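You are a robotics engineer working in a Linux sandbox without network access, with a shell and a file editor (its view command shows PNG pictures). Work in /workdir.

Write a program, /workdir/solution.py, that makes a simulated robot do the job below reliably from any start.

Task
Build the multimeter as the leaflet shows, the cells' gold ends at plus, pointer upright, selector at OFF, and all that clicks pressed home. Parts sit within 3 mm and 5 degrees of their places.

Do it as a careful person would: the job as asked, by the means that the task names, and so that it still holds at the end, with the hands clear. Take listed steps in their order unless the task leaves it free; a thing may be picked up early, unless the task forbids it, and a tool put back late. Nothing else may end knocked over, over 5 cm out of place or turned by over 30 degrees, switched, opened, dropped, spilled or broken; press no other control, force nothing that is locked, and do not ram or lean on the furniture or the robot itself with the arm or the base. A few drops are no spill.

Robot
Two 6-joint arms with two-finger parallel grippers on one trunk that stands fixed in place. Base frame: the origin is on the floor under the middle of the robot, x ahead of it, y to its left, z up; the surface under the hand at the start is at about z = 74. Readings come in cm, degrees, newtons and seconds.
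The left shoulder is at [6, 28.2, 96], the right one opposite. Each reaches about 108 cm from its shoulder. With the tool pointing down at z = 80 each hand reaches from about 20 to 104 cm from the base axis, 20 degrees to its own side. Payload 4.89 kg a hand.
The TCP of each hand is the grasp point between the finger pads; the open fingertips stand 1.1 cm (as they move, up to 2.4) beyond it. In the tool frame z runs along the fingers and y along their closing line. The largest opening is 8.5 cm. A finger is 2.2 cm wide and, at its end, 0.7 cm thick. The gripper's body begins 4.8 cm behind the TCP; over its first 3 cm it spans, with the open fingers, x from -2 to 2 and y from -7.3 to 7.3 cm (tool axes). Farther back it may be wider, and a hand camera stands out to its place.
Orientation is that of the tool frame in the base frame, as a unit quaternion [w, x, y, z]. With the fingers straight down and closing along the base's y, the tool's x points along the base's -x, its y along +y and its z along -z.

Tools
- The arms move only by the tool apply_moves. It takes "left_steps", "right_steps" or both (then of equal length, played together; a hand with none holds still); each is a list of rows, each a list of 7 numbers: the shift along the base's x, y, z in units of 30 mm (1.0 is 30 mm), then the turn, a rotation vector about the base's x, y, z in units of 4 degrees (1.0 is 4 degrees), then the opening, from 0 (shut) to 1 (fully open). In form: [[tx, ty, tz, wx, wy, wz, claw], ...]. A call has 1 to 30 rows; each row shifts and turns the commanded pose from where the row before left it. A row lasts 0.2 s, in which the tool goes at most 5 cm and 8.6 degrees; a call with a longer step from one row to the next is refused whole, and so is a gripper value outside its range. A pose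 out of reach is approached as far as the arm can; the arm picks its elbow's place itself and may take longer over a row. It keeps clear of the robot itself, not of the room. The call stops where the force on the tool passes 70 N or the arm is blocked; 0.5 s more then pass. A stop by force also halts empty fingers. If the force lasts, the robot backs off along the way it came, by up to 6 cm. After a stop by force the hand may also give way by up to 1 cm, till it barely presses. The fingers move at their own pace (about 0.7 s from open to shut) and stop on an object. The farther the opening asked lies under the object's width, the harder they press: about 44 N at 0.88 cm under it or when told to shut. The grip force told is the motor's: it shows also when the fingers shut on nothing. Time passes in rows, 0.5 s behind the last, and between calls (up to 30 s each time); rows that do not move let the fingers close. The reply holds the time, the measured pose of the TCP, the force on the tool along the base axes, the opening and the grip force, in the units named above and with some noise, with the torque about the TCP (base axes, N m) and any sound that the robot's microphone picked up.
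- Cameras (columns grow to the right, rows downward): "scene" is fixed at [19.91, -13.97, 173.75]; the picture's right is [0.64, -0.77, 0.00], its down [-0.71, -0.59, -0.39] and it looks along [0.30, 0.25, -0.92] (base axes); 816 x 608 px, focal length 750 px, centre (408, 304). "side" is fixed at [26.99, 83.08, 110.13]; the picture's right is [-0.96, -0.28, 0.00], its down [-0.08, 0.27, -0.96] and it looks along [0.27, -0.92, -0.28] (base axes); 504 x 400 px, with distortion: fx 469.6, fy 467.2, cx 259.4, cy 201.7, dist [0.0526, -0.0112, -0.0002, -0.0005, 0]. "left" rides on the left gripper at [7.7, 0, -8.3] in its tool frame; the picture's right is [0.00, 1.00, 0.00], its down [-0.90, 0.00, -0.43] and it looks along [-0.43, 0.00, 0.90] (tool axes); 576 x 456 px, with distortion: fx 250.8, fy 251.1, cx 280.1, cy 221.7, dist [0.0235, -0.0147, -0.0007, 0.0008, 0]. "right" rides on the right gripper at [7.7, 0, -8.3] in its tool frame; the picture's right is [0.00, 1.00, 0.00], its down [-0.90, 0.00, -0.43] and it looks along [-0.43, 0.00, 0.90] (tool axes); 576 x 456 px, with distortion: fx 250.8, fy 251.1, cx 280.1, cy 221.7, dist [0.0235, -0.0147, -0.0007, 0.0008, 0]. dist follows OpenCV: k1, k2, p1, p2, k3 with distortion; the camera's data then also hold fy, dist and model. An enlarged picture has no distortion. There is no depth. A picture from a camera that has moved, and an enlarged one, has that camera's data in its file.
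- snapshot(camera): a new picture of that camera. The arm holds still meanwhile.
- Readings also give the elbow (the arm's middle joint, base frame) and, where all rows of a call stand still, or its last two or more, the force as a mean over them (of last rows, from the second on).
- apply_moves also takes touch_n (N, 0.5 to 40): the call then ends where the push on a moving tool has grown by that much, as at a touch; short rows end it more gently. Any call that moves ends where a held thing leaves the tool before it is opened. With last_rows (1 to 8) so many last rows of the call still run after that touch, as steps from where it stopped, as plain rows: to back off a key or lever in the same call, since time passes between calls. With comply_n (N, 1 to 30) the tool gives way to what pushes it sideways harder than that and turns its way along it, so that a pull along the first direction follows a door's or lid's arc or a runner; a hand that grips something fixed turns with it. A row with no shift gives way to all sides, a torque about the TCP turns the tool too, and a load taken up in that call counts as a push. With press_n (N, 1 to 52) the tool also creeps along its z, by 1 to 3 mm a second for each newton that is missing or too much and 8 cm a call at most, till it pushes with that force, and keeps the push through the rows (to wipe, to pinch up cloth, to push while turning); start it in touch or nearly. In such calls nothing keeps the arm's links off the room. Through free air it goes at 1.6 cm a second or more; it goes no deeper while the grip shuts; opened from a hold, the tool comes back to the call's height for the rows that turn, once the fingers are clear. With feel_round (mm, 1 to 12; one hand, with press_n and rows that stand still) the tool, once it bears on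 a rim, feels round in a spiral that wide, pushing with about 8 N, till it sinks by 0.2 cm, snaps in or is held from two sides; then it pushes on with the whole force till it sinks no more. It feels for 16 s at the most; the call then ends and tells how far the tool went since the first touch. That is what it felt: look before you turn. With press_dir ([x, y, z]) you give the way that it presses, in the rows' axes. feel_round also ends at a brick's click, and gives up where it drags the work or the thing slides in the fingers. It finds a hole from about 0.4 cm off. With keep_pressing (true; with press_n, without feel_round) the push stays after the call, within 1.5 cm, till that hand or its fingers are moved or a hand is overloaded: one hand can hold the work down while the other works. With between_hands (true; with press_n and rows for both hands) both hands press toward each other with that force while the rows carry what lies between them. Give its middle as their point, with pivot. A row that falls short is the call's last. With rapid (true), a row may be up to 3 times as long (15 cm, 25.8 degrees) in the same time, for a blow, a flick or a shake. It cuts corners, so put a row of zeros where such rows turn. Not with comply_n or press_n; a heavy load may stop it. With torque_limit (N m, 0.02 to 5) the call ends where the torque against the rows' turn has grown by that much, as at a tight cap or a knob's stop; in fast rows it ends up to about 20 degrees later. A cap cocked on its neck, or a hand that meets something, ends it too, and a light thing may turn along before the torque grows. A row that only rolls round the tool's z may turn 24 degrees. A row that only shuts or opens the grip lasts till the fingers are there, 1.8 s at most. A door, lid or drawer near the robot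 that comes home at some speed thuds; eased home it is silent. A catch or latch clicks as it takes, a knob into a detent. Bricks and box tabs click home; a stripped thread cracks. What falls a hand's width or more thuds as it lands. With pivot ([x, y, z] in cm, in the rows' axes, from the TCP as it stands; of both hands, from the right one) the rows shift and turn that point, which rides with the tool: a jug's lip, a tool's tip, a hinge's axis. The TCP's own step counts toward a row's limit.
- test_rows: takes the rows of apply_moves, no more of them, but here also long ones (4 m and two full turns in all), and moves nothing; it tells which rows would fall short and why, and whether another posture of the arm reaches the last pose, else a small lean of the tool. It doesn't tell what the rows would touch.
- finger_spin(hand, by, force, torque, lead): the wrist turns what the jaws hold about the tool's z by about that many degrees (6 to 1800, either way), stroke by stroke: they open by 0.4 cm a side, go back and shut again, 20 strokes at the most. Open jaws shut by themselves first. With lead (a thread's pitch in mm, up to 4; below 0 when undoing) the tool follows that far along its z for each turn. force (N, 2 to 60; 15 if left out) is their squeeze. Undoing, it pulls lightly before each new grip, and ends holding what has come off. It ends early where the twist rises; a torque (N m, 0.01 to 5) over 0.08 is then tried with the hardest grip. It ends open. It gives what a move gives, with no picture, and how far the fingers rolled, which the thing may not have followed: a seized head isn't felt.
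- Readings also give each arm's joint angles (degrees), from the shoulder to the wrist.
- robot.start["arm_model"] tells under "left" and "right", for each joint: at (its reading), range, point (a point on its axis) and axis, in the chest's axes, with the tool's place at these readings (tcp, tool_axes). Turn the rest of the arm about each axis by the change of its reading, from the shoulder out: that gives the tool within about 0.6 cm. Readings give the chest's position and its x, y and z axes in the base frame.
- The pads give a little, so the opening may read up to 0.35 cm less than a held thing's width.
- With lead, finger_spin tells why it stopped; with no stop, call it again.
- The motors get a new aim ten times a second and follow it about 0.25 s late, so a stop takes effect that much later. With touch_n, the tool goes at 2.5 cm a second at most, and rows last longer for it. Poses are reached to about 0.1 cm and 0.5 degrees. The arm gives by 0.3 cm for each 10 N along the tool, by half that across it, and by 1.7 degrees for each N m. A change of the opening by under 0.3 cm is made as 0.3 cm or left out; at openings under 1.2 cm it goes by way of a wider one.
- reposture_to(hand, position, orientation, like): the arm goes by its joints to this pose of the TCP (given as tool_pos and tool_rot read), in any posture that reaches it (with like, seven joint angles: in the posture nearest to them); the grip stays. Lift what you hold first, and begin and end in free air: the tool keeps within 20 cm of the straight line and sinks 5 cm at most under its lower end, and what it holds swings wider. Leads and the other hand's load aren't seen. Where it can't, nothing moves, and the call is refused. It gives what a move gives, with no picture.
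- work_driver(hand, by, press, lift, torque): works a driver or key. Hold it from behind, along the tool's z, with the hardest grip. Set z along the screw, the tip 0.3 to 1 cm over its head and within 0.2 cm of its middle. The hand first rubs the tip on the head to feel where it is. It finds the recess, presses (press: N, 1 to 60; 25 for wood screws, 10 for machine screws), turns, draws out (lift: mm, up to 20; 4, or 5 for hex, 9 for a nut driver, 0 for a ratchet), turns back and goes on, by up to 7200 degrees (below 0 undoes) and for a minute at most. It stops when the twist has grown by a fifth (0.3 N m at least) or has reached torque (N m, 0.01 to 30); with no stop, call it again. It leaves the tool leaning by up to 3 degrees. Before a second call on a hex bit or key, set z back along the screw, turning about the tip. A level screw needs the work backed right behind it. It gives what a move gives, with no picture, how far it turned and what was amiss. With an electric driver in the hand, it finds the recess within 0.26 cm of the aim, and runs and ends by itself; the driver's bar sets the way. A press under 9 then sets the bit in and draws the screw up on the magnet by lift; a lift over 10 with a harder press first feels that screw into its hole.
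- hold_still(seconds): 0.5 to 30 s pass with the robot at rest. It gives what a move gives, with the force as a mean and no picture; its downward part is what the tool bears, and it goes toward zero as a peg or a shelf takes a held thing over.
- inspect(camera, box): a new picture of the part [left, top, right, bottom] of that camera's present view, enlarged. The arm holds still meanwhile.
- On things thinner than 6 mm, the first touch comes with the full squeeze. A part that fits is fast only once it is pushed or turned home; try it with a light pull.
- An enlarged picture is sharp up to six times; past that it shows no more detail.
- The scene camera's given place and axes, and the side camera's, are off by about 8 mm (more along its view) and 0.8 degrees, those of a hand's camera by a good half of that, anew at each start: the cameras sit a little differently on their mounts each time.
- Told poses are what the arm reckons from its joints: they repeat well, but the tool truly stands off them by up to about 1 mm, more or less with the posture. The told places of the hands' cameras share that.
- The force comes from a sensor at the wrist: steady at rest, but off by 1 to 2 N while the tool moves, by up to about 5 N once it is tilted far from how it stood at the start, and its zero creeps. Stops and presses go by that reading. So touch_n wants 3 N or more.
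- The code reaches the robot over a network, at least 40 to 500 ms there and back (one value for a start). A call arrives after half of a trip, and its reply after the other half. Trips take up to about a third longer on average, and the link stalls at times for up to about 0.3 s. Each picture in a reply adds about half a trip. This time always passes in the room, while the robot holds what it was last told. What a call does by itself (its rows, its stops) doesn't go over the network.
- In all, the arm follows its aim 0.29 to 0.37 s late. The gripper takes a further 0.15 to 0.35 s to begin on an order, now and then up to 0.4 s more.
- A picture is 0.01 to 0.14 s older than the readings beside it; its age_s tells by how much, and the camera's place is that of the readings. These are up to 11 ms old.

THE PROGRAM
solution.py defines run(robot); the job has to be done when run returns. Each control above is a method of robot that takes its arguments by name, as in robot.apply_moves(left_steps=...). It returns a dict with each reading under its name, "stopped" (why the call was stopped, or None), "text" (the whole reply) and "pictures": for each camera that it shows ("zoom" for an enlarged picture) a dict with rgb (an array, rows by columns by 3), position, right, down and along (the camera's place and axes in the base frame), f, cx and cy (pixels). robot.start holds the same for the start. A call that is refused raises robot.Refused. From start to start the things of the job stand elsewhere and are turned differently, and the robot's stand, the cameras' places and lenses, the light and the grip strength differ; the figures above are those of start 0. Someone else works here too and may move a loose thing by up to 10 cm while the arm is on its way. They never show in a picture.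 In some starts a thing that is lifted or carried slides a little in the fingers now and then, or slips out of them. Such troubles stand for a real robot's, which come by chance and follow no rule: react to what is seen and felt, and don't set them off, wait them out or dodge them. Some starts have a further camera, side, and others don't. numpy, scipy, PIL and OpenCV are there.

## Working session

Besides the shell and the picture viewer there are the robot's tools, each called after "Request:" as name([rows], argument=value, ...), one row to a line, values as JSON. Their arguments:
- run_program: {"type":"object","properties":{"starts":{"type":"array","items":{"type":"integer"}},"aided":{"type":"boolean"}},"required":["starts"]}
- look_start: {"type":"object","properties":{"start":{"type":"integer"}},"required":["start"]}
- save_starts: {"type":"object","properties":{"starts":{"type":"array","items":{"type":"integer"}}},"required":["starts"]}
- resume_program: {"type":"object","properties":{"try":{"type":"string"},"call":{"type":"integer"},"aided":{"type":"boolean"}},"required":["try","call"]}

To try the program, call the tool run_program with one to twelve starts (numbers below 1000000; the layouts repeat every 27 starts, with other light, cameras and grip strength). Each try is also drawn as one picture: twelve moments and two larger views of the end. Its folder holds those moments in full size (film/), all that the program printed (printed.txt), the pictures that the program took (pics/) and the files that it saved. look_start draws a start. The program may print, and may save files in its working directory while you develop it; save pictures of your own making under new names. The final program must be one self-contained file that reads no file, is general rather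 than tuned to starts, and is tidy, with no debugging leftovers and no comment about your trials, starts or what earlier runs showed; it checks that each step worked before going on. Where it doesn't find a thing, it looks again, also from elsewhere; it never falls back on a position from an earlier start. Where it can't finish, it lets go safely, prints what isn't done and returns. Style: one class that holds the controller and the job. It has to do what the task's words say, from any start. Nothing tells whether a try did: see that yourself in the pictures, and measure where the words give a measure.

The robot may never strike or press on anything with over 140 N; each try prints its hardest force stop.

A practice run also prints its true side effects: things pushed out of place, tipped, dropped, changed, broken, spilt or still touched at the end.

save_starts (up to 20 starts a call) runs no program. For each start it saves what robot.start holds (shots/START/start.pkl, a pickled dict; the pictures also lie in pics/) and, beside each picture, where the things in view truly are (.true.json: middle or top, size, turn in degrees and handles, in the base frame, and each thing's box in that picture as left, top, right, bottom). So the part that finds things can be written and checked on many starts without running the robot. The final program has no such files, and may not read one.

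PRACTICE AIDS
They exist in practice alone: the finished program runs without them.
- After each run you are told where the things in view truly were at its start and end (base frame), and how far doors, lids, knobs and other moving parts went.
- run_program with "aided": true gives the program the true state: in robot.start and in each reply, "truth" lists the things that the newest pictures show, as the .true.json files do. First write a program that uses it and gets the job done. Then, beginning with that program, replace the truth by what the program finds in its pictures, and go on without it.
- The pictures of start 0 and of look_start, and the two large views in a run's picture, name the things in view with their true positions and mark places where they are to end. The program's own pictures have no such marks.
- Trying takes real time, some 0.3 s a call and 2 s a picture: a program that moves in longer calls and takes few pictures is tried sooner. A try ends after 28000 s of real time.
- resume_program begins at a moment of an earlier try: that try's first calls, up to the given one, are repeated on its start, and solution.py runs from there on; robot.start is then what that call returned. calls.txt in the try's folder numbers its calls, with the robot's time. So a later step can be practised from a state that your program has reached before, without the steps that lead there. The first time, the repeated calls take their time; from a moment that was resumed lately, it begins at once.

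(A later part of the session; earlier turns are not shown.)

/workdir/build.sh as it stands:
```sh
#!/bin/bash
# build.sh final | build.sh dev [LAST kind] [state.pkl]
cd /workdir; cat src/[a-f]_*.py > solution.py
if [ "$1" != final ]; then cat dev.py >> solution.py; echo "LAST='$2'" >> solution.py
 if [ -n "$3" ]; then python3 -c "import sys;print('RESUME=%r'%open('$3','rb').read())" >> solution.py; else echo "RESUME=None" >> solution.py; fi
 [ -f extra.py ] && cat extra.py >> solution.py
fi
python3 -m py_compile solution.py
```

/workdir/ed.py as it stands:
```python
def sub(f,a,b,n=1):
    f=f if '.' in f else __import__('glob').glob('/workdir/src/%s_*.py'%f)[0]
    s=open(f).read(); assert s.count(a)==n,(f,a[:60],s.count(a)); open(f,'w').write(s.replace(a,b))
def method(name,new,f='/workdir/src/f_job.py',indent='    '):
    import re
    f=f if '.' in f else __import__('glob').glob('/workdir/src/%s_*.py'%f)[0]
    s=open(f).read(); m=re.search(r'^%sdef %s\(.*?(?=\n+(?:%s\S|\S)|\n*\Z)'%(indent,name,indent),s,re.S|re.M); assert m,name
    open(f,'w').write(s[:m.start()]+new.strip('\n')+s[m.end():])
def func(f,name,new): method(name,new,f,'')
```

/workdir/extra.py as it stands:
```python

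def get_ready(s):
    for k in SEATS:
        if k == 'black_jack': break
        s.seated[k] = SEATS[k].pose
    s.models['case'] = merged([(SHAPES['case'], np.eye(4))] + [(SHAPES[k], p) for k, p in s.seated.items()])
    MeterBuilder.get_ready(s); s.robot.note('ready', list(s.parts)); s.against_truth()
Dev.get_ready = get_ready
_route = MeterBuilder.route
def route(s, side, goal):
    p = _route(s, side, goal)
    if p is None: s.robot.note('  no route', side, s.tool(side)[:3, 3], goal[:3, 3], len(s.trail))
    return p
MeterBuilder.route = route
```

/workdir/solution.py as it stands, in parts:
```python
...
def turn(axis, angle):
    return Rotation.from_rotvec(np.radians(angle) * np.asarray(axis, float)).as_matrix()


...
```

```bash
cd /workdir && cat src/f_job.py | sed -n 1,420p
```

```text
# ---------------------------------------------------------------- the job

def seat(place, entry, engaged, top, straddle=0.0, closing=Y, axes=np.eye(3), clicks=True):
    """A part's place in the case. It first meets the meter at the height entry over that, and has
    found its way in below the height engaged. It is pressed at top, the fingers apart by straddle."""
    return Record(pose=frame(place, axes), entry=entry, engaged=engaged, top=np.add(place, top),
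                  straddle=straddle, closing=closing, clicks=clicks)


ALONG_X = turn(Y, 90)
# The leaflet's steps, in order.
SEATS = dict(
    first_cell=seat((-2.68, -6.85, 1.42), 1.3, 0.6, (0, 0, 0.72), axes=ALONG_X),
    second_cell=seat((2.72, -6.85, 1.42), 1.3, 0.6, (0, 0, 0.72), axes=ALONG_X),
    movement=seat((0, 4.6, 0.4), 0.55, 0.4, (0, 0, 1.6), 1.3, X),
    battery=seat((0, -4.5, 0.4), 0.65, 0.45, (0, 0, 2.6), clicks=False),
    board=seat((0, 0, 1.2), 0.75, 0.52, (-0.3, 0, 0.31), 1.3),
    trimmer=seat((2.7, 0, 1.5), 0.4, 0.28, (0, 0, 2.98)),
    buzzer=seat((-3.1, -1.0, 1.5), 0.4, 0.28, (0, 0, 1.4)),
    fuse=seat((-3.45, 1.2, 2.2), 0.4, 0.5, (0, 0, 0.28), axes=ALONG_X),
    rotor=seat((-0.3, 0, 1.5), 3.0, 2.5, (0, 0, 1.2), 1.3, clicks=False),
    scale=seat((0, 5.6, 2.2), 0.9, 0.45, (0, 0.7, 0.25), clicks=False),
    pointer=seat((0, 4.2, 2.45), 0.65, 0.45, (0, 0, 0.9)),
    panel=seat((0, 0, 0.4), 4.1, 0.4, (0, 0, 3.2), 2.0),
    window=seat((0, 5.6, 0.4), 3.3, 0.4, (0, 0, 4.35)),
    cover=seat((0, -5.6, 0.4), 3.3, 0.4, (0, 0, 4.3)),
    red_jack=seat((4.6, 1.3, 2.9), 0.7, 0.5, (0, 0, 1.9)),
    black_jack=seat((4.6, -1.3, 2.9), 0.7, 0.5, (0, 0, 1.9)),
    wheel=seat((2.7, 0, 3.6), 0.9, 0.6, (0, 0, 1.4)),
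    selector=seat((-0.3, 0, 3.6), 0.9, 0.6, (0, 0, 2.12)))
INDICATORS = ('pointer', 'selector')
SIDES = ('left', 'right')
TABLE_HEIGHT = 74
# A fit with more merit than this is worth believing.
LIKELY = 0.45


def other(side):
    return SIDES[side == 'left']


def rows_along(start, poses, opening, pace, twist=8):
    """Rows that lead through the poses, each of so many cm and degrees at the most."""
    rows = []
    for pose in poses:
        shift, spin = pose[:3, 3] - start[:3, 3], rotation_vector(pose[:3, :3] @ start[:3, :3].T)
        count = int(np.ceil(max(np.linalg.norm(shift) / pace, np.linalg.norm(spin) / twist, 0.1)))
        rows += [np.r_[shift / 3 / count, spin / 4 / count, opening].tolist()] * count
        start = pose
    return rows


def camera_pose(picture):
    axes = np.array([picture[key] for key in ('right', 'down', 'along')]).T
    return frame(picture['position'], Rotation.from_matrix(axes).as_matrix())


def over(point, height, yaw=0):
    """The pose of a downward tool whose camera stands this high over the point."""
    axes = turn(Z, yaw) @ DOWN
    return frame(point + height * Z - axes @ CAMERA, axes)


def upright(pose, height):
    return frame((*pose[:2, 3], height), swing(pose[:3, 2], Z) @ pose[:3, :3])


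def nearest_equivalent(kind, goal, pose):
    """Of the poses that are as good as the goal, the one closest to the given pose."""
    goals = goal @ symmetries(kind)
    goal = goals[np.argmax(np.sum(goals[:, :3, :3] * pose[:3, :3], (1, 2)))]
    if FOLDS.get(kind, 1) > 4:
        return shifted(turned(pose, swing(pose[:3, 2], goal[:3, 2]), pose[:3, 3]), (goal - pose)[:3, 3])
    return goal


def drawn_back(tool, width, kind, pose):
    """The tool moved up, with the pads sliding past the part, till the fingertips are clear of it."""
    way = Z - tool[2, 1] * tool[:3, 1]
    rise = carry(pose, SHAPES[kind].skin)[:, 2].max() + 1.7 - carry(tool, tip_reach(width) * Z)[2]
    return shifted(tool, rise / way[2] * way)


class MeterBuilder:
    """Finds the kit's parts with the hand cameras and fits them one by one. While one hand sets a
    part in, the other one looks on from the side. A step that goes wrong raises a RuntimeError."""

    def __init__(self, robot):
        self.robot, self.readings = robot, robot.start
        self.hands = {}
        for side in SIDES:
            picture = robot.start['pictures'][side]
            self.hands[side] = Record(
                chain=arm_chain(robot.start, side), camera=inverse(self.tool(side)) @ camera_pose(picture),
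                mount=np.eye(4), focal=picture['f'], centre=np.array([picture['cx'], picture['cy']]),
                size=np.array(picture['rgb'].shape[1::-1]), tint=None, opening=1.0, load=None, tried=[])
        self.bench = self.leaflet = self.brink = None
        self.models, self.parts, self.seated, self.trail = dict(SHAPES), {}, {}, []
        self.clicked, self.presses, self.trouble = False, 0, None

    # ------------------------------------------------------------ readings and what is known of the room

    def tool(self, side):
        return tool_pose(self.readings, side)

    def width(self, side):
        return float(np.clip(self.readings[side + '_width'], 0, FULL_WIDTH))

    def gripping(self, side):
        return self.readings[side + '_finger_force'] > 6

    def held_pose(self, side):
        return self.tool(side) @ inverse(self.hands[side].load.hold)

    def arm(self, side):
        chain = self.hands[side].chain
        return posture(chain, np.array(self.readings[side + '_joint angles'])[chain.real])

    def gripper(self, side):
        return placed(stack(gripper_solids(self.width(side))), self.tool(side))

    def arm_solids(self, side):
        return whole_arm(Record(points=self.arm(side).points, tool=self.tool(side)), self.width(side))

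    def solids(self, *without):
        return joined([room_solids(self.bench, self.leaflet, self.brink)] + [
            placed(self.models[kind].solids, pose) for kind, pose in self.parts.items() if kind not in without])

    def middle(self, kind):
        return carry(self.parts[kind], self.models[kind].middle)

    def side_of(self, point):
        return SIDES[int(carry(inverse(self.bench), point)[0] > 0)]

    def seat_of(self, kind):
        return self.parts['case'] @ SEATS[kind].pose

    def misfit(self, kind, pose):
        """How far a part with this pose is from sitting in its place."""
        goal = nearest_equivalent(kind, self.seat_of(kind), pose)
        shift, spin = (pose - goal)[:3, 3], rotation_vector(pose[:3, :3] @ goal[:3, :3].T)
        return Record(aside=np.linalg.norm(shift[:2]), height=shift[2], lean=np.linalg.norm(spin[:2]), yaw=abs(spin[2]))

    # ------------------------------------------------------------ moving

    def play(self, rows, **options):
        """Plays rows for one or both hands. Tells why the robot stopped early, if it did."""
        length = max(len(some) for some in rows.values())
        steps = {side + '_steps': some + [[0.0] * 6 + some[-1][6:]] * (length - len(some)) for side, some in rows.items()}
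        for first in range(0, length, 30):
            self.readings = self.robot.apply_moves(**{key: some[first:first + 30] for key, some in steps.items()}, **options)
            for sound in re.findall('snap|click|pop', ' '.join(re.findall('heard.*', self.readings['text']))):
                self.clicked = sound != 'pop'
            if any(self.hands[side].load and not self.gripping(side) for side in rows):
                raise RuntimeError('the part left the fingers')
            if 'out of reach' in self.readings['text']:
                raise RuntimeError('a pose was out of reach')
            if self.readings['stopped']:
                return self.readings['stopped']
        return None

    def follow(self, paths, pace=4.5):
        stop = self.play({side: rows_along(self.tool(side), poses, self.hands[side].opening, pace)
                          for side, poses in paths.items()})
        if stop:
            raise RuntimeError(stop)

    def rise(self, side, height):
        self.follow({side: [shifted(self.tool(side), height * Z)]}, 0.6)

    def back_off(self, side, goal):
        """Draws an empty hand away from a part. That can pass for a lost hold, which stops the first call."""
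        if self.play({side: rows_along(self.tool(side), [goal], self.hands[side].opening, 0.6)}):
            self.follow({side: [goal]}, 0.6)

    def stay(self, side, rows=1, **options):
        return self.play({side: [[0] * 6 + [self.hands[side].opening]] * rows}, **options)

    def set_width(self, side, width):
        self.hands[side].opening = float(np.clip(width / FULL_WIDTH, 0, 1))
        if self.stay(side) and self.stay(side):
            raise RuntimeError('the hand presses on something')

    def push(self, side, force, **options):
        self.stay(side, 5, press_n=force, press_dir=[0, 0, -1], **options)

    def ease(self, side):
        """Takes back what the arm has given way under a push."""
        for _ in range(2):
            force = self.readings[side + '_contact_force'][2]
            if force > 5:
                self.play({side: rows_along(np.eye(4), [frame(0.028 * force * Z)], self.hands[side].opening, 0.5)})

    def lower(self, side, goal, gentle=0.0):
        """Goes straight down to the goal, the last stretch slowly, and tells how far short it stopped.
        Only a second stop at the same place shows for sure that something is in the way."""
        opening, short = self.hands[side].opening, np.inf
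        while True:
            back = (self.tool(side) - goal)[:3, 3]
            brink = shifted(goal, unit(back) * min(gentle, np.linalg.norm(back)))
            rows = rows_along(self.tool(side), [brink], opening, 0.5) + rows_along(brink, [goal], opening, 0.1)
            if not self.play({side: rows}, touch_n=5):
                return 0.0
            before, short = short, (self.tool(side) - goal)[2, 3]
            if before - short < 0.08:
                return short

    def route(self, side, goal):
        """The lowest free way to the goal: up, across and down."""
        hand, start, here = self.hands[side], self.tool(side), self.arm(side)
        there = posture_for(hand.chain, goal)
        if there is None:
            return None
        count = 2 + int(max(np.linalg.norm((goal - start)[:2, 3]) / 3, np.abs(there.angles - here.angles).max() / 15))
        shares = np.linspace(0, 1, count)
        headings = [posture(hand.chain, here.angles + share * (there.angles - here.angles)).tool[:3, :3] for share in shares]
        headings[0], headings[-1] = start[:3, :3], goal[:3, :3]
        partner = self.arm_solids(other(side))
        solids = joined([self.solids(hand.load and hand.load.kind), partner])
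        solids, width = chosen(solids, ~solids.flat), (self.width(side) + hand.opening * FULL_WIDTH) / 2
        cargo = carry(inverse(hand.load.hold), SHAPES[hand.load.kind].skin[::3]) if hand.load else np.zeros((1, 3))

        def free(poses, solids):
            arm = here
            for pose in poses:
                arm = posture_for(hand.chain, pose, arm.angles)
                if not arm or clearance(arm, width, 0, solids, 0.9) < 0 or gaps(solids, carry(pose, cargo)).min() < 0.9:
                    return False
            return True

        for rise in (0, 1, 2, 3.5, 5.5, 8, 12, 17, 23):
            height = max(start[2, 3], goal[2, 3]) + rise
            across = [frame((*(start + share * (goal - start))[:2, 3], height), axes) for share, axes in zip(shares, headings)]
            legs = [[shifted(end, lift * Z) for lift in np.arange(4, height - end[2, 3], 4)] for end in (start, goal)]
            if free(across, solids) and all(free(leg, partner) for leg in legs):
                return across[:1] + across + across[-1:] + [goal]
        return None

    def in_reach(self, side, path):
        rows = rows_along(self.tool(side), path[::-1 - len(path) // 30][::-1], self.hands[side].opening, 400, 181)
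        return 'short' not in self.robot.test_rows(**{side + '_steps': rows})['text']

    def travel(self, side, goals):
        """Moves a hand to the first of the goals to which there is a free way, and tells which that is."""
        hand = self.hands[side]
        for goal in goals:
            path = self.route(side, goal)
            if path and self.in_reach(side, path):
                self.follow({side: path}, 2.0 if hand.load else 4.5)
                self.trail = self.trail[-3:] + [(side, path[:-1])]
                return goal
            hand.tried += [goal] * 6
        raise RuntimeError(f'no free way for the {side} hand')

    def step_back(self):
        """Takes back the latest travel of either hand, without going lower."""
        side, path = self.trail.pop()
        height = self.tool(side)[2, 3]
        self.follow({side: [shifted(pose, max(0, height - pose[2, 3]) * Z) for pose in path[::-1]]}, 2.0)

    def parking_places(self, side):
        return [frame(carry(self.bench, (x * PAIR[side == 'right'], -5, z)), DOWN) for x, z in ((39, 30), (33, 38))]

    def park(self, side):
        """Takes a hand out of the way. Out of a tight spot the arms first go back the way they came."""
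        places = self.parking_places(side)

        def goals():
            yield from places
            while self.trail:
                self.step_back()
                yield from places

        if all(np.linalg.norm((self.tool(side) - place)[:3, 3]) > 2 for place in places):
            self.travel(side, goals())

    def park_both(self):
        for side in sorted(SIDES, key=lambda side: -self.tool(side)[2, 3]):
            self.park(side)

    # ------------------------------------------------------------ looking

    def picture(self, side, corners):
        hand = self.hands[side]
        shot = self.robot.inspect(camera=side, box=[int(round(v)) for v in corners])['pictures']['zoom']
        view = Record(side=side, pose=camera_pose(shot) @ hand.mount, focal=shot['f'], centre=np.array([shot['cx'], shot['cy']]),
                      image=cv2.GaussianBlur(shot['rgb'].astype('f4'), (0, 0), 0.8),
                      hand=joined([self.gripper(side), self.arm_solids(other(side))]))
        if hand.tint is not None:
            view.white = mat_colour(view, hand.tint)
        return view

    def look(self, side, point, half):
        """An enlarged picture that shows about so far on each side of the point."""
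        hand = self.hands[side]
        whole = Record(pose=self.tool(side) @ hand.camera @ hand.mount, focal=hand.focal, centre=hand.centre)
        depth = (point - whole.pose[:3, 3]) @ whole.pose[:3, 2]
        extent = hand.size / 2 * np.clip(half * hand.focal / depth / (hand.size[1] / 2), 1 / 6, 0.99)
        middle = np.clip(pixels(whole, point), extent, hand.size - extent)
        return self.picture(side, [*(middle - extent), *(middle + extent)])

    def look_twice(self, kind, half):
        """Pictures of a part's place from straight above and from the side where most of it shows."""
        point, skin = self.middle(kind), carry(self.parts[kind], self.models[kind].skin[::5])
        side, screens = self.side_of(point), nearby(self.solids(kind), point, half + 6)
        self.park(other(side))
        self.hands[side].opening = 1.0

        def hidden(shift):
            eye = point + shift + 20 * Z
            end_on = abs(shift @ self.parts[kind][:3, 2]) > 7.5
            return round(8 * np.mean(depths(screens, eye, skin + 0.2 * Z - eye).min(0) < 1)), not end_on

        outward = PAIR[side == 'left'] * Y
        self.travel(side, [over(point + shift, 20) for shift in sorted((12 * outward, -12 * outward, -11 * X), key=hidden)])
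        aslant = self.look(side, point, half)
        self.travel(side, [over(point, height, yaw) for height in (20, 25) for yaw in (0, 50, -50)])
        return [self.look(side, point, half), aslant]

    def survey(self, height=33, yaw=75):
        """Pictures of the whole bench from above, half of them with the hands turned round."""
        views, self.trail = [], []
        for x, y, way in ((-28, -13, -1), (-9, -13, -1), (-9, 5, 1), (-28, 5, 1)):
            paths = {}
            for side, beside in zip(SIDES, (0, 37)):
                goal = over(carry(self.bench, (x + beside, y, 0)), height, way * yaw)
                turning = np.trace(goal[:3, :3] @ self.tool(side)[:3, :3].T) < 1
                paths[side] = [frame((goal + self.tool(side))[:3, 3] / 2, DOWN)] * bool(turning) + [goal]
            self.follow(paths)
            views += [self.picture(side, (148, 0, 412, 208)) for side in SIDES]
        return views

    # ------------------------------------------------------------ getting to know the bench

    def remount(self, side, offset, views):
        """Corrects a camera's mount, also in the views that were taken with it."""
        self.hands[side].mount = self.hands[side].mount @ offset
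        for view in views:
            if view.side == side:
                view.pose = view.pose @ offset

    def calibrate(self):
        """Finds how each camera sits, from the finger pads, and then the mat and the leaflet."""
        self.follow({side: [shifted(self.tool(side), (116 - self.tool(side)[2, 3]) * Z), frame((44, y, 118), DOWN)]
                     for side, y in zip(SIDES, (22, -22))})
        pad_views = {side: [] for side in SIDES}
        for opening, corners in ((0.3, (205, 225, 355, 343)), (1.0, (140, 215, 420, 390))):
            self.play({side: [[0] * 6 + [opening]] for side in SIDES})
            for side in SIDES:
                view = self.picture(side, corners)
                view.marks = [body(shape(pad_solids(self.width(side)), 0.1), self.tool(side))]
                pad_views[side].append(view)
        for side in SIDES:
            self.remount(side, mount_from_pads(pad_views[side]), pad_views[side])
        views = [self.picture(side, (60, 0, 500, 340)) for side in SIDES]
        self.bench = find_mat(views)
        self.leaflet = find_border(views, self.bench, (14, 24), lambda logs: logs.min(-1))
        for view in views:
            self.hands[view.side].tint = mat_tint([view], self.bench)
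        return pad_views['left'] + pad_views['right']

    def identify(self, views, groups):
        """Finds those parts of these groups whose places aren't known."""
        for kinds in groups:
            models = {kind: self.models[kind] for kind in kinds if kind not in [*self.parts, *self.seated]}
            for kind, fit in tell_apart(models, views, self.bench, self.solids()).items() if models else ():
                self.parts[kind] = fit.pose
                if kind == 'case' and not self.seated:
                    self.parts[kind] = max((fit.pose, fit.pose @ frame(axes=turn(Z, 180))), key=lambda pose: lettering(pose, views))

    def feel_mat(self, side, clutter):
        """The height of the mat, felt with the fingertips at a bare spot."""
        spot = free_spot(self.bench, joined([self.solids(), clutter]), carry(self.bench, (20 * PAIR[side == 'right'], -5, 0)))
        self.hands[side].opening = 0.15
        self.travel(side, [frame(spot + 5 * Z, DOWN)])
        self.lower(side, frame(spot + (tip_reach(self.width(side)) - 0.8) * Z, DOWN), 1.6)
        height = self.tool(side)[2, 3] - tip_reach(self.width(side))
        self.park(side)
        return height

    def tune(self, views):
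        """Refines the cameras' mounts together with the bench and the large parts."""
        bodies = [body(self.models[kind], pose, ((0.5, 0.5, 0.1), (0.3, 0.3, 3))) for kind, pose in self.parts.items()]
        bodies.append(body(SHAPES['bench'], self.bench, ((0.5, 0.5, 0.002), (0.01, 0.01, 1))))
        rigs = {side: rig([view for view in views if view.side == side], (0.3, 0.6)) for side in SIDES}
        adjust(bodies, list(rigs.values()), (0.8, 0.6, 0.5, 0.4, 0.3, 0.2) + FINE)
        self.bench = upright(bodies[-1].pose, self.bench[2, 3])
        self.parts = {kind: thing.pose for kind, thing in zip(self.parts, bodies)}
        for side in SIDES:
            self.remount(side, rigs[side].offset, views)

    def order_cells(self):
        """The cell nearer the table's edge goes in first, before it can roll off."""
        cells = [kind for kind in self.parts if kind.endswith('cell')]
        poses = sorted((self.parts[kind] for kind in cells), key=lambda pose: (inverse(self.bench) @ pose)[1, 3])
        self.parts.update(zip(sorted(cells), poses))

    def get_ready(self):
        pad_views = self.calibrate()
        views = self.survey()
        bench = body(SHAPES['bench'], self.bench, ((1, 1, 0.05), (0.05, 0.05, 2)))
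        adjust([bench], [rig(views)], (0.8, 0.5, 0.3, 0.2))
        self.bench = bench.pose
        self.brink = find_border(views, self.bench, (-26, -20), lambda logs: logs[..., 1] - logs[..., 0])
        self.identify(views, LOOKALIKES[:4])
        clutter = unexplained(views, self.bench, self.solids())
        self.park('right')
        heights = [self.feel_mat(side, clutter) for side in SIDES]
        self.bench = upright(self.bench, np.mean(heights) if np.ptp(heights) < 0.2 else min(heights))
        if 'case' in self.parts:
            self.parts['case'] = upright(self.parts['case'], self.bench[2, 3])
        self.tune(views + pad_views)
        self.identify(views, LOOKALIKES)
        self.order_cells()

    # ------------------------------------------------------------ finding a part

    def take_stock(self, height, yaw):
```

```bash
cd /workdir && cat src/f_job.py | sed -n 420,802p
```

```text
    def take_stock(self, height, yaw):
        """Surveys the bench anew, and seeks all that is no longer where it was. Gives the pictures."""
        self.park_both()
        for hand in self.hands.values():
            hand.opening = 1.0
        views = self.survey(height, yaw)
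        for kind, pose in list(self.parts.items()):
            fit = rate(self.models[kind], pose, views, self.solids(kind))
            if fit.merit < 0.55:
                del self.parts[kind]
            elif np.linalg.norm(middle_of(fit) - self.middle(kind)) > 0.2:
                self.parts[kind] = fit.pose
        self.identify(views, LOOKALIKES)
        return views

    def look_closely(self, kind, slack):
        """Seeks a part within so far of its supposed place, and gives the best fit. If what lies there
        is plainly another part, it is noted as that."""
        model = self.models[kind]
        views = self.look_twice(kind, model.radius + 3 + slack)
        fit = examine(model, RESTS[kind], self.parts[kind], views, self.solids(kind), slack)
        for rival in next((kinds for kinds in CONFUSABLE if kind in kinds and fit.merit < 0.8), ()):
            if rival != kind and rival not in self.seated:
                better = examine(SHAPES[rival], RESTS[rival], fit.pose, views, self.solids(kind, rival), 0.5)
                if better.merit > max(fit.merit + 0.1, 0.6) and overlap(fit, better):
                    self.parts[rival] = better.pose
                    del self.parts[kind]
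                    return better
        if fit.merit > LIKELY:
            self.parts[kind] = fit.pose
        return fit

    def refit_neighbours(self, kind, views):
        point, reach = self.middle(kind), self.models[kind].radius + 2.5
        for name, pose in self.parts.items():
            if name not in (kind, 'case') and len(nearby(placed(self.models[name].solids, pose), point, reach).half):
                fit = body(self.models[name], pose, ((0.2, 0.2, 0.05), (0.1, 0.1, 2)))
                adjust([fit], [rig(views)], (0.2,) + FINE, nearby(self.solids(name), point, reach + 6))
                if fit.match > 0.5 and fit.count > 60:
                    self.parts[name] = fit.pose

    def confirm(self, kind, pose, needed):
        """Close pictures that show a part at or near this pose, with so good a match. If there are none,
        its place counts as unknown."""
        self.parts[kind] = pose
        for slack in (0.5, 4, 0.5):
            fit = self.look_closely(kind, slack)
            if kind not in self.parts or slack > 1 and fit.merit < LIKELY:
                break
            if slack < 1 and fit.merit > LIKELY and fit.match > needed:
                self.refit_neighbours(kind, fit.views)
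                return fit.views
        self.parts.pop(kind, None)
        return None

    def locate(self, kind):
        """Makes sure of a part's pose, searching ever more widely for it. Gives close pictures of it."""
        former = [self.parts[kind]] if kind in self.parts else []

        def candidates():
            yield from ((pose, 0.7) for pose in former)
            for height, yaw, needed in ((33, 75, 0.6), (40, 105, 0.5)):
                survey = self.take_stock(height, yaw)
                if kind in self.parts:
                    yield self.parts[kind], needed
                yield from ((pose, needed) for pose in former + leads(kind, survey, self.bench, self.solids(kind)))

        for pose, needed in candidates():
            views = 'case' in self.parts and self.confirm(kind, pose, needed)
            if views:
                return views
        raise RuntimeError('the part was not found')

    # ------------------------------------------------------------ taking a part and putting it down

    def worker(self, side, solids):
        """What a plan for this hand has to mind, the other arm in its parking place included."""
        hand, partner = self.hands[side], posture_for(self.hands[other(side)].chain, self.parking_places(other(side))[0])
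        return Record(chain=hand.chain, tried=hand.tried,
                      solids=joined([solids, whole_arm(partner or self.arm(other(side)), FULL_WIDTH)]))

    def transfer(self, kind, slack, limit):
        """A transfer that brings the part to its seat or, failing that, to where it lies more handily, or None."""
        model, pose, goal = SHAPES[kind], self.parts[kind], self.seat_of(kind)
        solids = obstacles(self.solids(kind), slack)
        workers = {side: self.worker(side, solids) for side in SIDES}
        up, pinned = goal[2, :3], kind.endswith('jack')
        tilt = min(angle_between(same[2, :3], up) for same in pose @ symmetries(kind))

        def seats(_):
            lifts = [lift for lift in (0, 0.15, 0.3) if lift < SEATS[kind].entry - 0.15]
            poses = np.array([shifted(same, lift * Z) for lift in lifts for same in goal @ symmetries(kind)])
            return poses, np.repeat(2 * np.array(lifts), len(poses) // len(lifts)), 2.0

        def rests(grasp):
            closing, stand = grasp.axes[:, 1], swing(up, Z)
            ways = [(stand @ turn(closing, a), 0.012 * abs(a)) for a in (0, -12, 12, -24, 24) if not pinned]
            ways += [(stand @ turn(closing, a), 1.5 if tilt > 110 or pinned else 3.0) for a in (-105, -90, 90, 105) if tilt > 55 or pinned]
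            ways += [(swing(pose[2, :3], Z), 3.0)]
            poses = np.array([rests_at(model, spot, axes) for axes, _ in ways]).reshape(-1, 4, 4)
            awkward = 0.15 * (1 - poses[:, :3, :3] @ up @ unit(carry(self.bench, -12 * Y) - spot + X / 100))
            drop = (poses[:, 2, :3] @ skin_of(model.bulk, 0.3).T).min(1) + poses[:, 2, 3] - spot[2]
            return poses, np.repeat([cost for _, cost in ways], len(poses) // len(ways)) + awkward + 2.5 * drop - 0.1, 1.0

        spot = free_spot(self.bench, solids, self.middle(kind))
        direct = (tilt < 55 or pinned) and plan_transfer(kind, pose, seats, solids, workers, limit)
        detour = plan_transfer(kind, pose, rests, solids, workers, direct.cost - 2.2 if direct else limit)
        return (detour or direct) and Record(**vars(detour or direct), final=not detour)

    def plan(self, kind):
        """The best transfer for a part, or None. Where room is short, a tight grip gets the first tries."""
        roomy = self.transfer(kind, 0, 8)
        if roomy and roomy.cost < 4.5 or sum(len(hand.tried) for hand in self.hands.values()) > 6:
            return roomy
        return self.transfer(kind, 0.15, 4.5) or roomy

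    def drag(self, kind):
        """Draws a part out of a place where it can't be gripped."""
        side = self.side_of(self.middle(kind))
        path = plan_drag(SHAPES[kind], self.parts[kind], self.worker(side, obstacles(self.solids(kind))), self.bench)
        if path is None:
            raise RuntimeError('no grip was found')
        self.park(other(side))
        self.set_width(side, 0)
        self.travel(side, [drawn_back(path[0], 0, kind, self.parts[kind])])
        if self.lower(side, shifted(path[0], -0.3 * Z), 0.8) < 0.7:
            shift = (path[-1] - path[0])[:3, 3]
            self.play({side: rows_along(np.eye(4), [frame(shift)], 0, 0.25)}, press_n=5, press_dir=[0, 0, -1])
            self.parts[kind] = shifted(self.parts[kind], 0.7 * shift)
        self.back_off(side, shifted(self.tool(side), 4 * Z))

    def pick(self, kind, plan, views):
        side, model, hand = plan.side, SHAPES[kind], self.hands[plan.side]
        screens = nearby(obstacles(self.solids(kind)), self.middle(kind), model.radius + 16)
        spare = next((spare for spare in (0.6, 0.45, 0.3)
                      if clearance(plan.take.arm, plan.width, spare, screens) > min(plan.take.gap, 0.25) - 0.05), SPARE)
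        hand.tried += [plan.take.arm.tool, plan.put.arm.tool]
        self.park(other(side))
        hand.opening = (plan.width + 2 * spare) / FULL_WIDTH
        self.travel(side, [drawn_back(plan.take.part @ plan.hold, plan.width, kind, plan.take.part)])
        view = self.look(side, self.middle(kind), model.radius + 1.5)
        thing, still_there = (body(model, plan.take.part, ((0.2, 0.2, 0.1), (1, 1, 5))) for _ in range(2))
        adjust([still_there], [rig([view])], FINE, screens)
        if still_there.count > 25 and still_there.match < 0.3:
            raise RuntimeError('the part is not where it was')
        adjust([thing], [rig([view])] + [rig([earlier], (0.03, 0.1)) for earlier in views], FINE, screens)
        self.parts[kind], goal = thing.pose, thing.pose @ plan.hold
        self.follow({side: [drawn_back(goal, plan.width, kind, thing.pose)]})
        if self.lower(side, shifted(goal, -0.08 * Z), 0.6) > 0.26:
            raise RuntimeError('something is in the way of the fingers')
        self.set_width(side, plan.width - 0.4)
        if not self.gripping(side) or abs(self.width(side) - plan.width + 0.05) > 0.3:
            raise RuntimeError('the fingers did not close on the part')
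        missed = (inverse(goal) @ self.tool(side))[:3, 3] * (1, 0, 1)
        hand.load = Record(kind=kind, hold=plan.hold @ frame(missed), width=plan.width, origin=thing.pose)
        self.rise(side, 2.0)

    def release(self, side):
        """Opens the fingers a little and draws them up."""
        hand, load = self.hands[side], self.hands[side].load
        self.parts[load.kind], hand.load = self.held_pose(side), None
        self.set_width(side, load.width + 2 * SPARE)
        self.back_off(side, drawn_back(self.tool(side), load.width, load.kind, self.parts[load.kind]))

    def put_down(self, side, pose):
        goal = pose @ self.hands[side].load.hold
        self.travel(side, [shifted(goal, 2 * Z)])
        self.lower(side, shifted(goal, -0.1 * Z), 0.6)
        self.release(side)

    # ------------------------------------------------------------ setting a part in

    def watch(self, side, kind, pose):
        """Brings the free hand to where its camera sees a part with this pose from another direction."""
        model, helper = SHAPES[kind], other(side)
        point, outward = carry(pose, model.middle), PAIR[helper == 'left']
        first = unit(carry(self.tool(side), CAMERA) - point)
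        screens = joined([self.solids(kind), self.arm_solids(side)])
        screens = chosen(screens, ~screens.flat)

        def worth(way):
            eye = Record(pose=frame(point + 33 * way, swing(Z, -way)), focal=1, centre=np.full(2, 50), image=np.zeros((99, 99)))
            shown = len(outline(model, pose, eye, screens).points) / len(model.edges.core)
            return (shown + 0.02) * np.linalg.norm(np.cross(way, first))

        def stances():
            ways = [turn(Z, bearing * outward) @ turn(Y, -slope) @ X for bearing in range(20, 141, 15) for slope in (28, 40, 55)]
            for way, roll in itertools.product(sorted(ways, key=worth, reverse=True), (0, 60, -60, 110, -110)):
                sideways = unit(np.cross(Z, way))
                axes = np.array([np.cross(sideways, -way), sideways, -way]).T @ turn(Z, roll)
                arm = posture_for(self.hands[helper].chain, frame(point + 33 * way - axes @ CAMERA, axes))
                if arm and clearance(arm, FULL_WIDTH, 0, screens, 2.5) > 1.5:
                    yield arm.tool

        self.hands[helper].opening = 1.0
        self.travel(helper, stances())

    def sight(self, side, kind, thing):
        """Fits a part and the meter to both hands' pictures, in the frame of the working hand's camera."""
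        views = [self.look(hand, middle_of(thing), thing.model.radius + 2.5) for hand in (side, other(side))]
        meter = body(self.models['case'], upright(self.parts['case'], self.bench[2, 3]), ((0.3, 0.3, 0.05), (0.1, 0.1, 1)))
        meter, thing, views = fit_together(meter, thing, views)
        if meter.match < 0.45:
            del self.parts['case']
            raise RuntimeError('the case is not where it was')
        self.parts['case'] = meter.pose
        if thing.match < 0.25:
            raise RuntimeError('the part is not where it should be')
        return thing.pose, views

    def align(self, side, height):
        """Brings the held part right over its seat, at this height. The arm rounds off very short
        steps, so each correction comes with a hop."""
        load = self.hands[side].load
        for _ in range(4):
            tool, model = self.tool(side), SHAPES[load.kind]
            pose = self.sight(side, load.kind, body(model, self.held_pose(side), ((0.2, 0.1, 0.2), (1.5, 6, 1.5)), tool[:3, :3]))[0]
            load.hold = inverse(pose) @ tool
            goal = nearest_equivalent(load.kind, self.seat_of(load.kind), pose)
            self.follow({side: [shifted(goal, (height + hop) * Z) @ load.hold for hop in (0.5, 0)]}, 1.0)
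            if np.linalg.norm((carry(goal, model.skin) - carry(pose, model.skin))[:, :2], axis=1).max() < 0.1:
                break
        return goal

    def insert(self, kind, plan):
        """Sets the held part into its seat and lets go. Gives pictures of how it then sits."""
        side, load, place = plan.side, self.hands[plan.side].load, SEATS[kind]
        goal = nearest_equivalent(kind, self.seat_of(kind), plan.put.part)
        lift = (plan.put.part - goal)[2, 3]
        self.travel(side, [shifted(goal, (place.entry + 2.2) * Z) @ load.hold])
        if self.lower(side, shifted(goal, (place.entry + 0.6) * Z) @ load.hold):
            self.rise(side, 0.6)
        self.watch(side, kind, self.held_pose(side))
        for attempt in range(4):
            goal = self.align(side, place.entry + 0.3)
            if self.lower(side, shifted(goal, (lift - 0.1) * Z) @ load.hold, min(place.entry + 0.3, 1.2)) > 0.3:
                self.push(side, 10, **(dict(feel_round=1 + attempt) if attempt else {}))
                self.ease(side)
            height = self.misfit(kind, self.held_pose(side)).height
            if height < max(place.engaged, lift + 0.1):
                break
            self.rise(side, place.entry + 0.5 - height)
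        else:
            raise RuntimeError('the part does not go in')
        self.release(side)
        return self.check(side, kind)

    def check(self, side, kind):
        """Sees how the part under the hand sits now, and gives the pictures. A needle may have swung far round."""
        model = SHAPES[kind]
        self.parts[kind], views = self.sight(side, kind, body(model, self.parts[kind], (0.3, 5)))
        if kind in INDICATORS:
            swung = best_heading(model, self.parts[kind], views, nearby(self.solids(kind), self.middle(kind), 9))
            if turn_between(swung, self.parts[kind]) > 3:
                self.parts[kind], views = self.sight(side, kind, body(model, swung, (0.3, 5)))
        return views

    def engaged(self, kind):
        """Whether the part has found its way into its seat. An indicator can't be turned once it has clicked."""
        off = self.misfit(kind, self.parts[kind])
        slack = 10 if kind not in INDICATORS else 4.7 if self.clicked else 3
        return off.aside < 0.3 and off.height < SEATS[kind].engaged + 0.15 and off.lean < 15 and off.yaw < slack

    def poise(self, kind, side):
        """Brings the fingertips over the point where the part is pressed. Gives the pose in which they touch it."""
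        place, case = SEATS[kind], self.parts['case']
        peak = max(carry(self.parts[name], self.models[name].skin)[:, 2].max() for name in (kind, 'case'))
        spot = carry(case, place.top)
        headings = [upright(case, 0)[:3, :3] @ swing(Y, place.closing) @ turn(Z, yaw) @ DOWN for yaw in (0, 180)]
        headings.sort(key=lambda axes: -np.sum(axes * self.tool(side)[:3, :3]))
        self.set_width(side, place.straddle)
        above = self.travel(side, [frame((*spot[:2], peak + 1.3 + tip_reach(place.straddle)), axes) for axes in headings])
        return shifted(above, (spot[2] - peak - 1.3) * Z)

    def attend(self, kind):
        """Brings one hand over a part in its seat and the other to watch. Tells which is over it."""
        side = self.side_of(self.middle(kind))
        self.park(other(side))
        self.poise(kind, side)
        self.watch(side, kind, self.parts[kind])
        return side

    def press_home(self, kind, side):
        """Presses on the part with the fingertips, ever harder till it has clicked, and looks at it."""
        touch, above = self.poise(kind, side), self.tool(side)
        self.lower(side, shifted(touch, -0.4 * Z), 1.0)
        for force in (16, 25, 33, 40, 46, 52) if SEATS[kind].clicks else (10,):
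            self.push(side, force)
            if self.clicked:
                break
        self.ease(side)
        if (self.tool(side) - touch)[2, 3] < 0.1:
            self.parts[kind] = nearest_equivalent(kind, self.seat_of(kind), self.parts[kind])
        self.back_off(side, above)
        self.set_width(side, 5)
        self.presses += 1
        self.check(side, kind)

    def home(self, kind):
        """Whether the part sits as it should. One that stays silent under the hardest press is pressed thrice."""
        low = self.engaged(kind) and self.misfit(kind, self.parts[kind]).height < (0.25 if self.presses else 0.1)
        return low and (not SEATS[kind].clicks or self.presses >= (1 if self.clicked else 3))

    # ------------------------------------------------------------ the steps

    def fit(self, kind):
        """Finds a part, turns it the right way up, sets it in and presses it home."""
        views, side = self.locate(kind), None
        for _ in range(6):
            if self.engaged(kind):
                break
            plan = self.plan(kind)
            self.clicked, self.presses = False, 0
            if not plan:
                self.drag(kind)
            else:
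                self.pick(kind, plan, views)
                if plan.final:
                    views, side = self.insert(kind, plan), plan.side
                    continue
                self.put_down(plan.side, plan.put.part)
            views, side = self.locate(kind), None
        if self.engaged(kind) and not self.home(kind):
            self.press_home(kind, side or self.attend(kind))
        if not self.home(kind):
            raise RuntimeError('the part does not go home')

    def take_over(self, kind):
        """From now on the part counts as a piece of the meter."""
        pose = inverse(self.parts['case']) @ self.parts.pop(kind)
        self.seated[kind] = SEATS[kind].pose if SEATS[kind].clicks else pose
        self.models['case'] = merged([(self.models['case'], np.eye(4)), (SHAPES[kind], self.seated[kind])])
        self.clicked, self.presses = False, 0
        for hand in self.hands.values():
            hand.tried = []

    def let_go(self, side):
        """After a mishap: puts back what the hand still holds, and lifts the hand clear."""
        hand, load = self.hands[side], self.hands[side].load
        if load and self.gripping(side):
            self.rise(side, 3.5)
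            self.park(other(side))
            self.put_down(side, load.origin)
        elif load:
            self.parts[load.kind] = resting(SHAPES[load.kind], self.held_pose(side), self.solids(load.kind))
            hand.load = None
        elif self.gripping(side):
            self.set_width(side, self.width(side) + 2 * SPARE)
        if self.tool(side)[2, 3] < TABLE_HEIGHT + 13:
            self.rise(side, 4.0)

    def withdraw(self):
        """Empties both hands and takes them out of the way."""
        for side in sorted(SIDES, key=lambda side: not self.hands[side].load):
            self.let_go(side)
        if self.bench is not None:
            self.park_both()

    def succeeds(self, step, tries):
        """Tries a step, withdrawing the hands before each new try."""
        for attempt in range(tries):
            try:
                if attempt:
                    self.withdraw()
                step()
                return True
            except (RuntimeError, ValueError, self.robot.Refused) as trouble:
                self.trouble = trouble
        return False

    def build(self):
        if self.succeeds(self.get_ready, 2):
            for kind in SEATS:
                if not self.succeeds(functools.partial(self.fit, kind), 10):
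                    break
                self.take_over(kind)
        if len(self.seated) < len(SEATS):
            print(f'Not done, because {self.trouble}:', ', '.join(kind for kind in SEATS if kind not in self.seated))
        self.succeeds(self.withdraw, 3)


def run(robot):
    MeterBuilder(robot).build()
```

```bash
cd /workdir && export OMP_NUM_THREADS=1 && python3 - <<'E'
from ed import *
sub('f',"self.trail = self.trail[-3:] + [(side, path[:-1])]","self.trail = self.trail[-5:] + [(side, path[:-1])]")
E
mv extra.py v/extra_038.py; ./build.sh final; cp solution.py v/final_039.py; cp -r src v/src_039
awk 'length>135{print FILENAME": "FNR": "length}' solution.py; grep -n "^class \|open(\|pickle\|print(\|truth" solution.py; python3 -m pyflakes solution.py 2>&1 | head; sed -n 1,40p solution.py; cat t39.py | head -60
```

```text
solution.py: 1765: 139
1334:class MeterBuilder:
2045:            print(f'Not done, because {self.trouble}:', ', '.join(kind for kind in SEATS if kind not in self.seated))
python3.13: No module named pyflakes
"""Builds the multimeter kit with two arms. Lengths are in cm, angles in degrees."""
import functools
import itertools
import re
from types import SimpleNamespace as Record

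import cv2
import numpy as np
from scipy.spatial.transform import Rotation

X, Y, Z = np.eye(3)


# ---------------------------------------------------------------- rigid motions

def turn(axis, angle):
    return Rotation.from_rotvec(np.radians(angle) * np.asarray(axis, float)).as_matrix()


def frame(place=(0, 0, 0), axes=np.eye(3)):
    pose = np.eye(4)
    pose[:3, :3], pose[:3, 3] = axes, place
    return pose


def inverse(pose):
    return frame(-pose[:3, :3].T @ pose[:3, 3], pose[:3, :3].T)


def carry(pose, points):
    return np.asarray(points, float) @ pose[:3, :3].T + pose[:3, 3]


def shifted(pose, shift):
    return frame(pose[:3, 3] + shift, pose[:3, :3])


def turned(pose, spin, about):
    return frame(about + spin @ (pose[:3, 3] - about), Rotation.from_matrix(spin @ pose[:3, :3]).as_matrix())

from st import *
m=load('024_start5',388); rng=np.random.default_rng(int(sys.argv[2]))
def setarm(side,tool,w,seed=None):
    h=m.hands[side]; a=posture_for(h.chain,tool,seed)
    if a is None: raise RuntimeError('ik')
    q=np.zeros(7); q[h.chain.real]=a.angles; m.readings=dict(m.readings)
    m.readings.update({side+'_joint angles':q,side+'_tool_pos':tool[:3,3],side+'_tool_rot':np.roll(Rotation.from_matrix(tool[:3,:3]).as_quat(),1),side+'_width':w}); h.opening=w/FULL_WIDTH; return a
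worst=[9]
def follow(paths,pace=0):
    for side,poses in paths.items():
        for p in poses:
            a=setarm(side,p,m.width(side),m.arm(side).angles)
            if pace==2.0: worst[0]=min(worst[0],clearance(a,m.width(side),0,m.arm_solids(other(side))))
m.follow=follow; m.in_reach=lambda *a:True
def stance(side,sg):
    while True:
        p=carry(m.bench,(-sg*rng.uniform(16,30),rng.uniform(-20,8),3)); az=rng.uniform(0,360)
        tool=frame(p,turn(turn(Z,az)@X,rng.uniform(0,60))@turn(Z,rng.uniform(0,360))@DOWN)
        a=posture_for(m.hands[side].chain,tool)
        if a and posture_for(m.hands[side].chain,shifted(tool,6*Z),a.angles) and clearance(a,1.4,.2,m.worker(side,obstacles(m.solids())).solids)>.04: return tool
from collections import Counter
res=Counter(); cases=[]
for n in range(int(sys.argv[1])):
    side=SIDES[n%2]; sg=-1 if side=='left' else 1
    for s in SIDES: setarm(s,m.parking_places(s)[0],8.5 if s!=side else 1.8); m.trail=[]
    a,b=stance(side,sg),stance(side,sg); stage='take'; up=rng.choice([2,3,5])
    try:
        m.travel(side,[shifted(a,3*Z)]); follow({side:[a,shifted(a,2*Z)]}); stage='carry'
        try: m.travel(side,[shifted(b,2*Z)]); follow({side:[b,shifted(b,up*Z)]}); end='put'
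        except RuntimeError:
            stage='putback'; follow({side:[shifted(a,5.5*Z)]}); m.travel(side,[shifted(a,2*Z)]); follow({side:[a,shifted(a,(up+4)*Z)]}); end='back'
        stage='park'; direct=any(m.route(side,g) for g in m.parking_places(side)); worst[0]=9
        m.park(side); res[end,'direct' if direct else 'retraced']+=1
        if not direct: cases.append((side,a,b,up,end)); print('retraced',side,end,'worst gap %.1f'%worst[0])
    except RuntimeError as e: res['FAIL',stage,str(e)[:7]]+=1
print(res); pickle.dump(cases,open('v/retrace%s.pkl'%sys.argv[2],'wb'))
```

```bash
cd /workdir && export OMP_NUM_THREADS=1 && python3 - <<'E'
from ed import *
sub('f',"""            ways += [(stand @ turn(closing, a), 1.5 if tilt > 110 or pinned else 3.0) for a in (-105, -90, 90, 105) if tilt > 55 or pinned]
""","""            if tilt > 55 or pinned:
                ways += [(stand @ turn(closing, a), 1.5 if tilt > 110 or pinned else 3.0) for a in (-105, -90, 90, 105)]
""")
E
./build.sh final; cp solution.py v/final_039.py; rm -rf v/src_039; cp -r src v/src_039; diff v/final_035.py solution.py; timeout 500 python3 t39.py 100 0 | tail -5; python3 -c "
ls=[21,24,26,5,22,14,12,3,9,23,1,25]
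print([27*(260+11*i)+l for i,l in enumerate(ls)])"
```

```text
1346c1346
<                 size=np.array(picture['rgb'].shape[1::-1]), tint=None, opening=1.0, load=None, tried=[], trail=[])
---
>                 size=np.array(picture['rgb'].shape[1::-1]), tint=None, opening=1.0, load=None, tried=[])
1348c1348
<         self.models, self.parts, self.seated = dict(SHAPES), {}, {}
---
>         self.models, self.parts, self.seated, self.trail = dict(SHAPES), {}, {}, []
1500c1500
<                 hand.trail, self.hands[other(side)].trail = hand.trail + [path[:-1]], []
---
>                 self.trail = self.trail[-5:] + [(side, path[:-1])]
1504a1505,1510
>     def step_back(self):
>         """Takes back the latest travel of either hand, without going lower."""
>         side, path = self.trail.pop()
>         height = self.tool(side)[2, 3]
>         self.follow({side: [shifted(pose, max(0, height - pose[2, 3]) * Z) for pose in path[::-1]]}, 2.0)
> 
1509,1510c1515,1516
<         """Takes a hand out of the way. From a tight spot it first goes back the way it came."""
<         hand, places = self.hands[side], self.parking_places(side)
---
>         """Takes a hand out of the way. Out of a tight spot the arms first go back the way they came."""
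>         places = self.parking_places(side)
1514,1516c1520,1521
<             while hand.trail:
<                 height = self.tool(side)[2, 3]
<                 self.follow({side: [shifted(pose, max(0, height - pose[2, 3]) * Z) for pose in hand.trail.pop()[::-1]]}, 2.0)
---
>             while self.trail:
>                 self.step_back()
1521c1526,1529
<         hand.trail = []
---
> 
>     def park_both(self):
>         for side in sorted(SIDES, key=lambda side: -self.tool(side)[2, 3]):
>             self.park(side)
1564c1572
<         views = []
---
>         views, self.trail = [], []
1662,1664c1670,1672
<         for side in SIDES:
<             self.hands[side].opening = 1.0
<             self.park(side)
---
>         self.park_both()
>         for hand in self.hands.values():
>             hand.opening = 1.0
1757c1765,1766
<             ways += [(stand @ turn(closing, a), 1.5 if tilt > 110 or pinned else 3.0) for a in (-105, -90, 90, 105) if tilt > 55 or pinned]
---
>             if tilt > 55 or pinned:
>                 ways += [(stand @ turn(closing, a), 1.5 if tilt > 110 or pinned else 3.0) for a in (-105, -90, 90, 105)]
2011c2020,2021
<     def clear_hands(self):
---
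>     def withdraw(self):
>         """Empties both hands and takes them out of the way."""
2013a2024,2025
>         if self.bench is not None:
>             self.park_both()
2016c2028
<         """Tries a step, clearing the hands before each new try."""
---
>         """Tries a step, withdrawing the hands before each new try."""
2020c2032
<                     self.clear_hands()
---
>                     self.withdraw()
2027,2031d2038
<     def withdraw(self):
<         self.clear_hands()
<         for side in SIDES:
<             self.park(side)
< 
2040,2041c2047
<         if self.bench is not None:
<             self.succeeds(self.withdraw, 3)
---
>         self.succeeds(self.withdraw, 3)
retraced left put worst gap 1.3
retraced right put worst gap 2.2
retraced right put worst gap 4.2
retraced right put worst gap 5.5
Counter({('put', 'direct'): 41, ('FAIL', 'take', 'no free'): 39, ('put', 'retraced'): 16, ('back', 'direct'): 4})
[7041, 7341, 7640, 7916, 8230, 8519, 8814, 9102, 9405, 9716, 9991, 10312]
```

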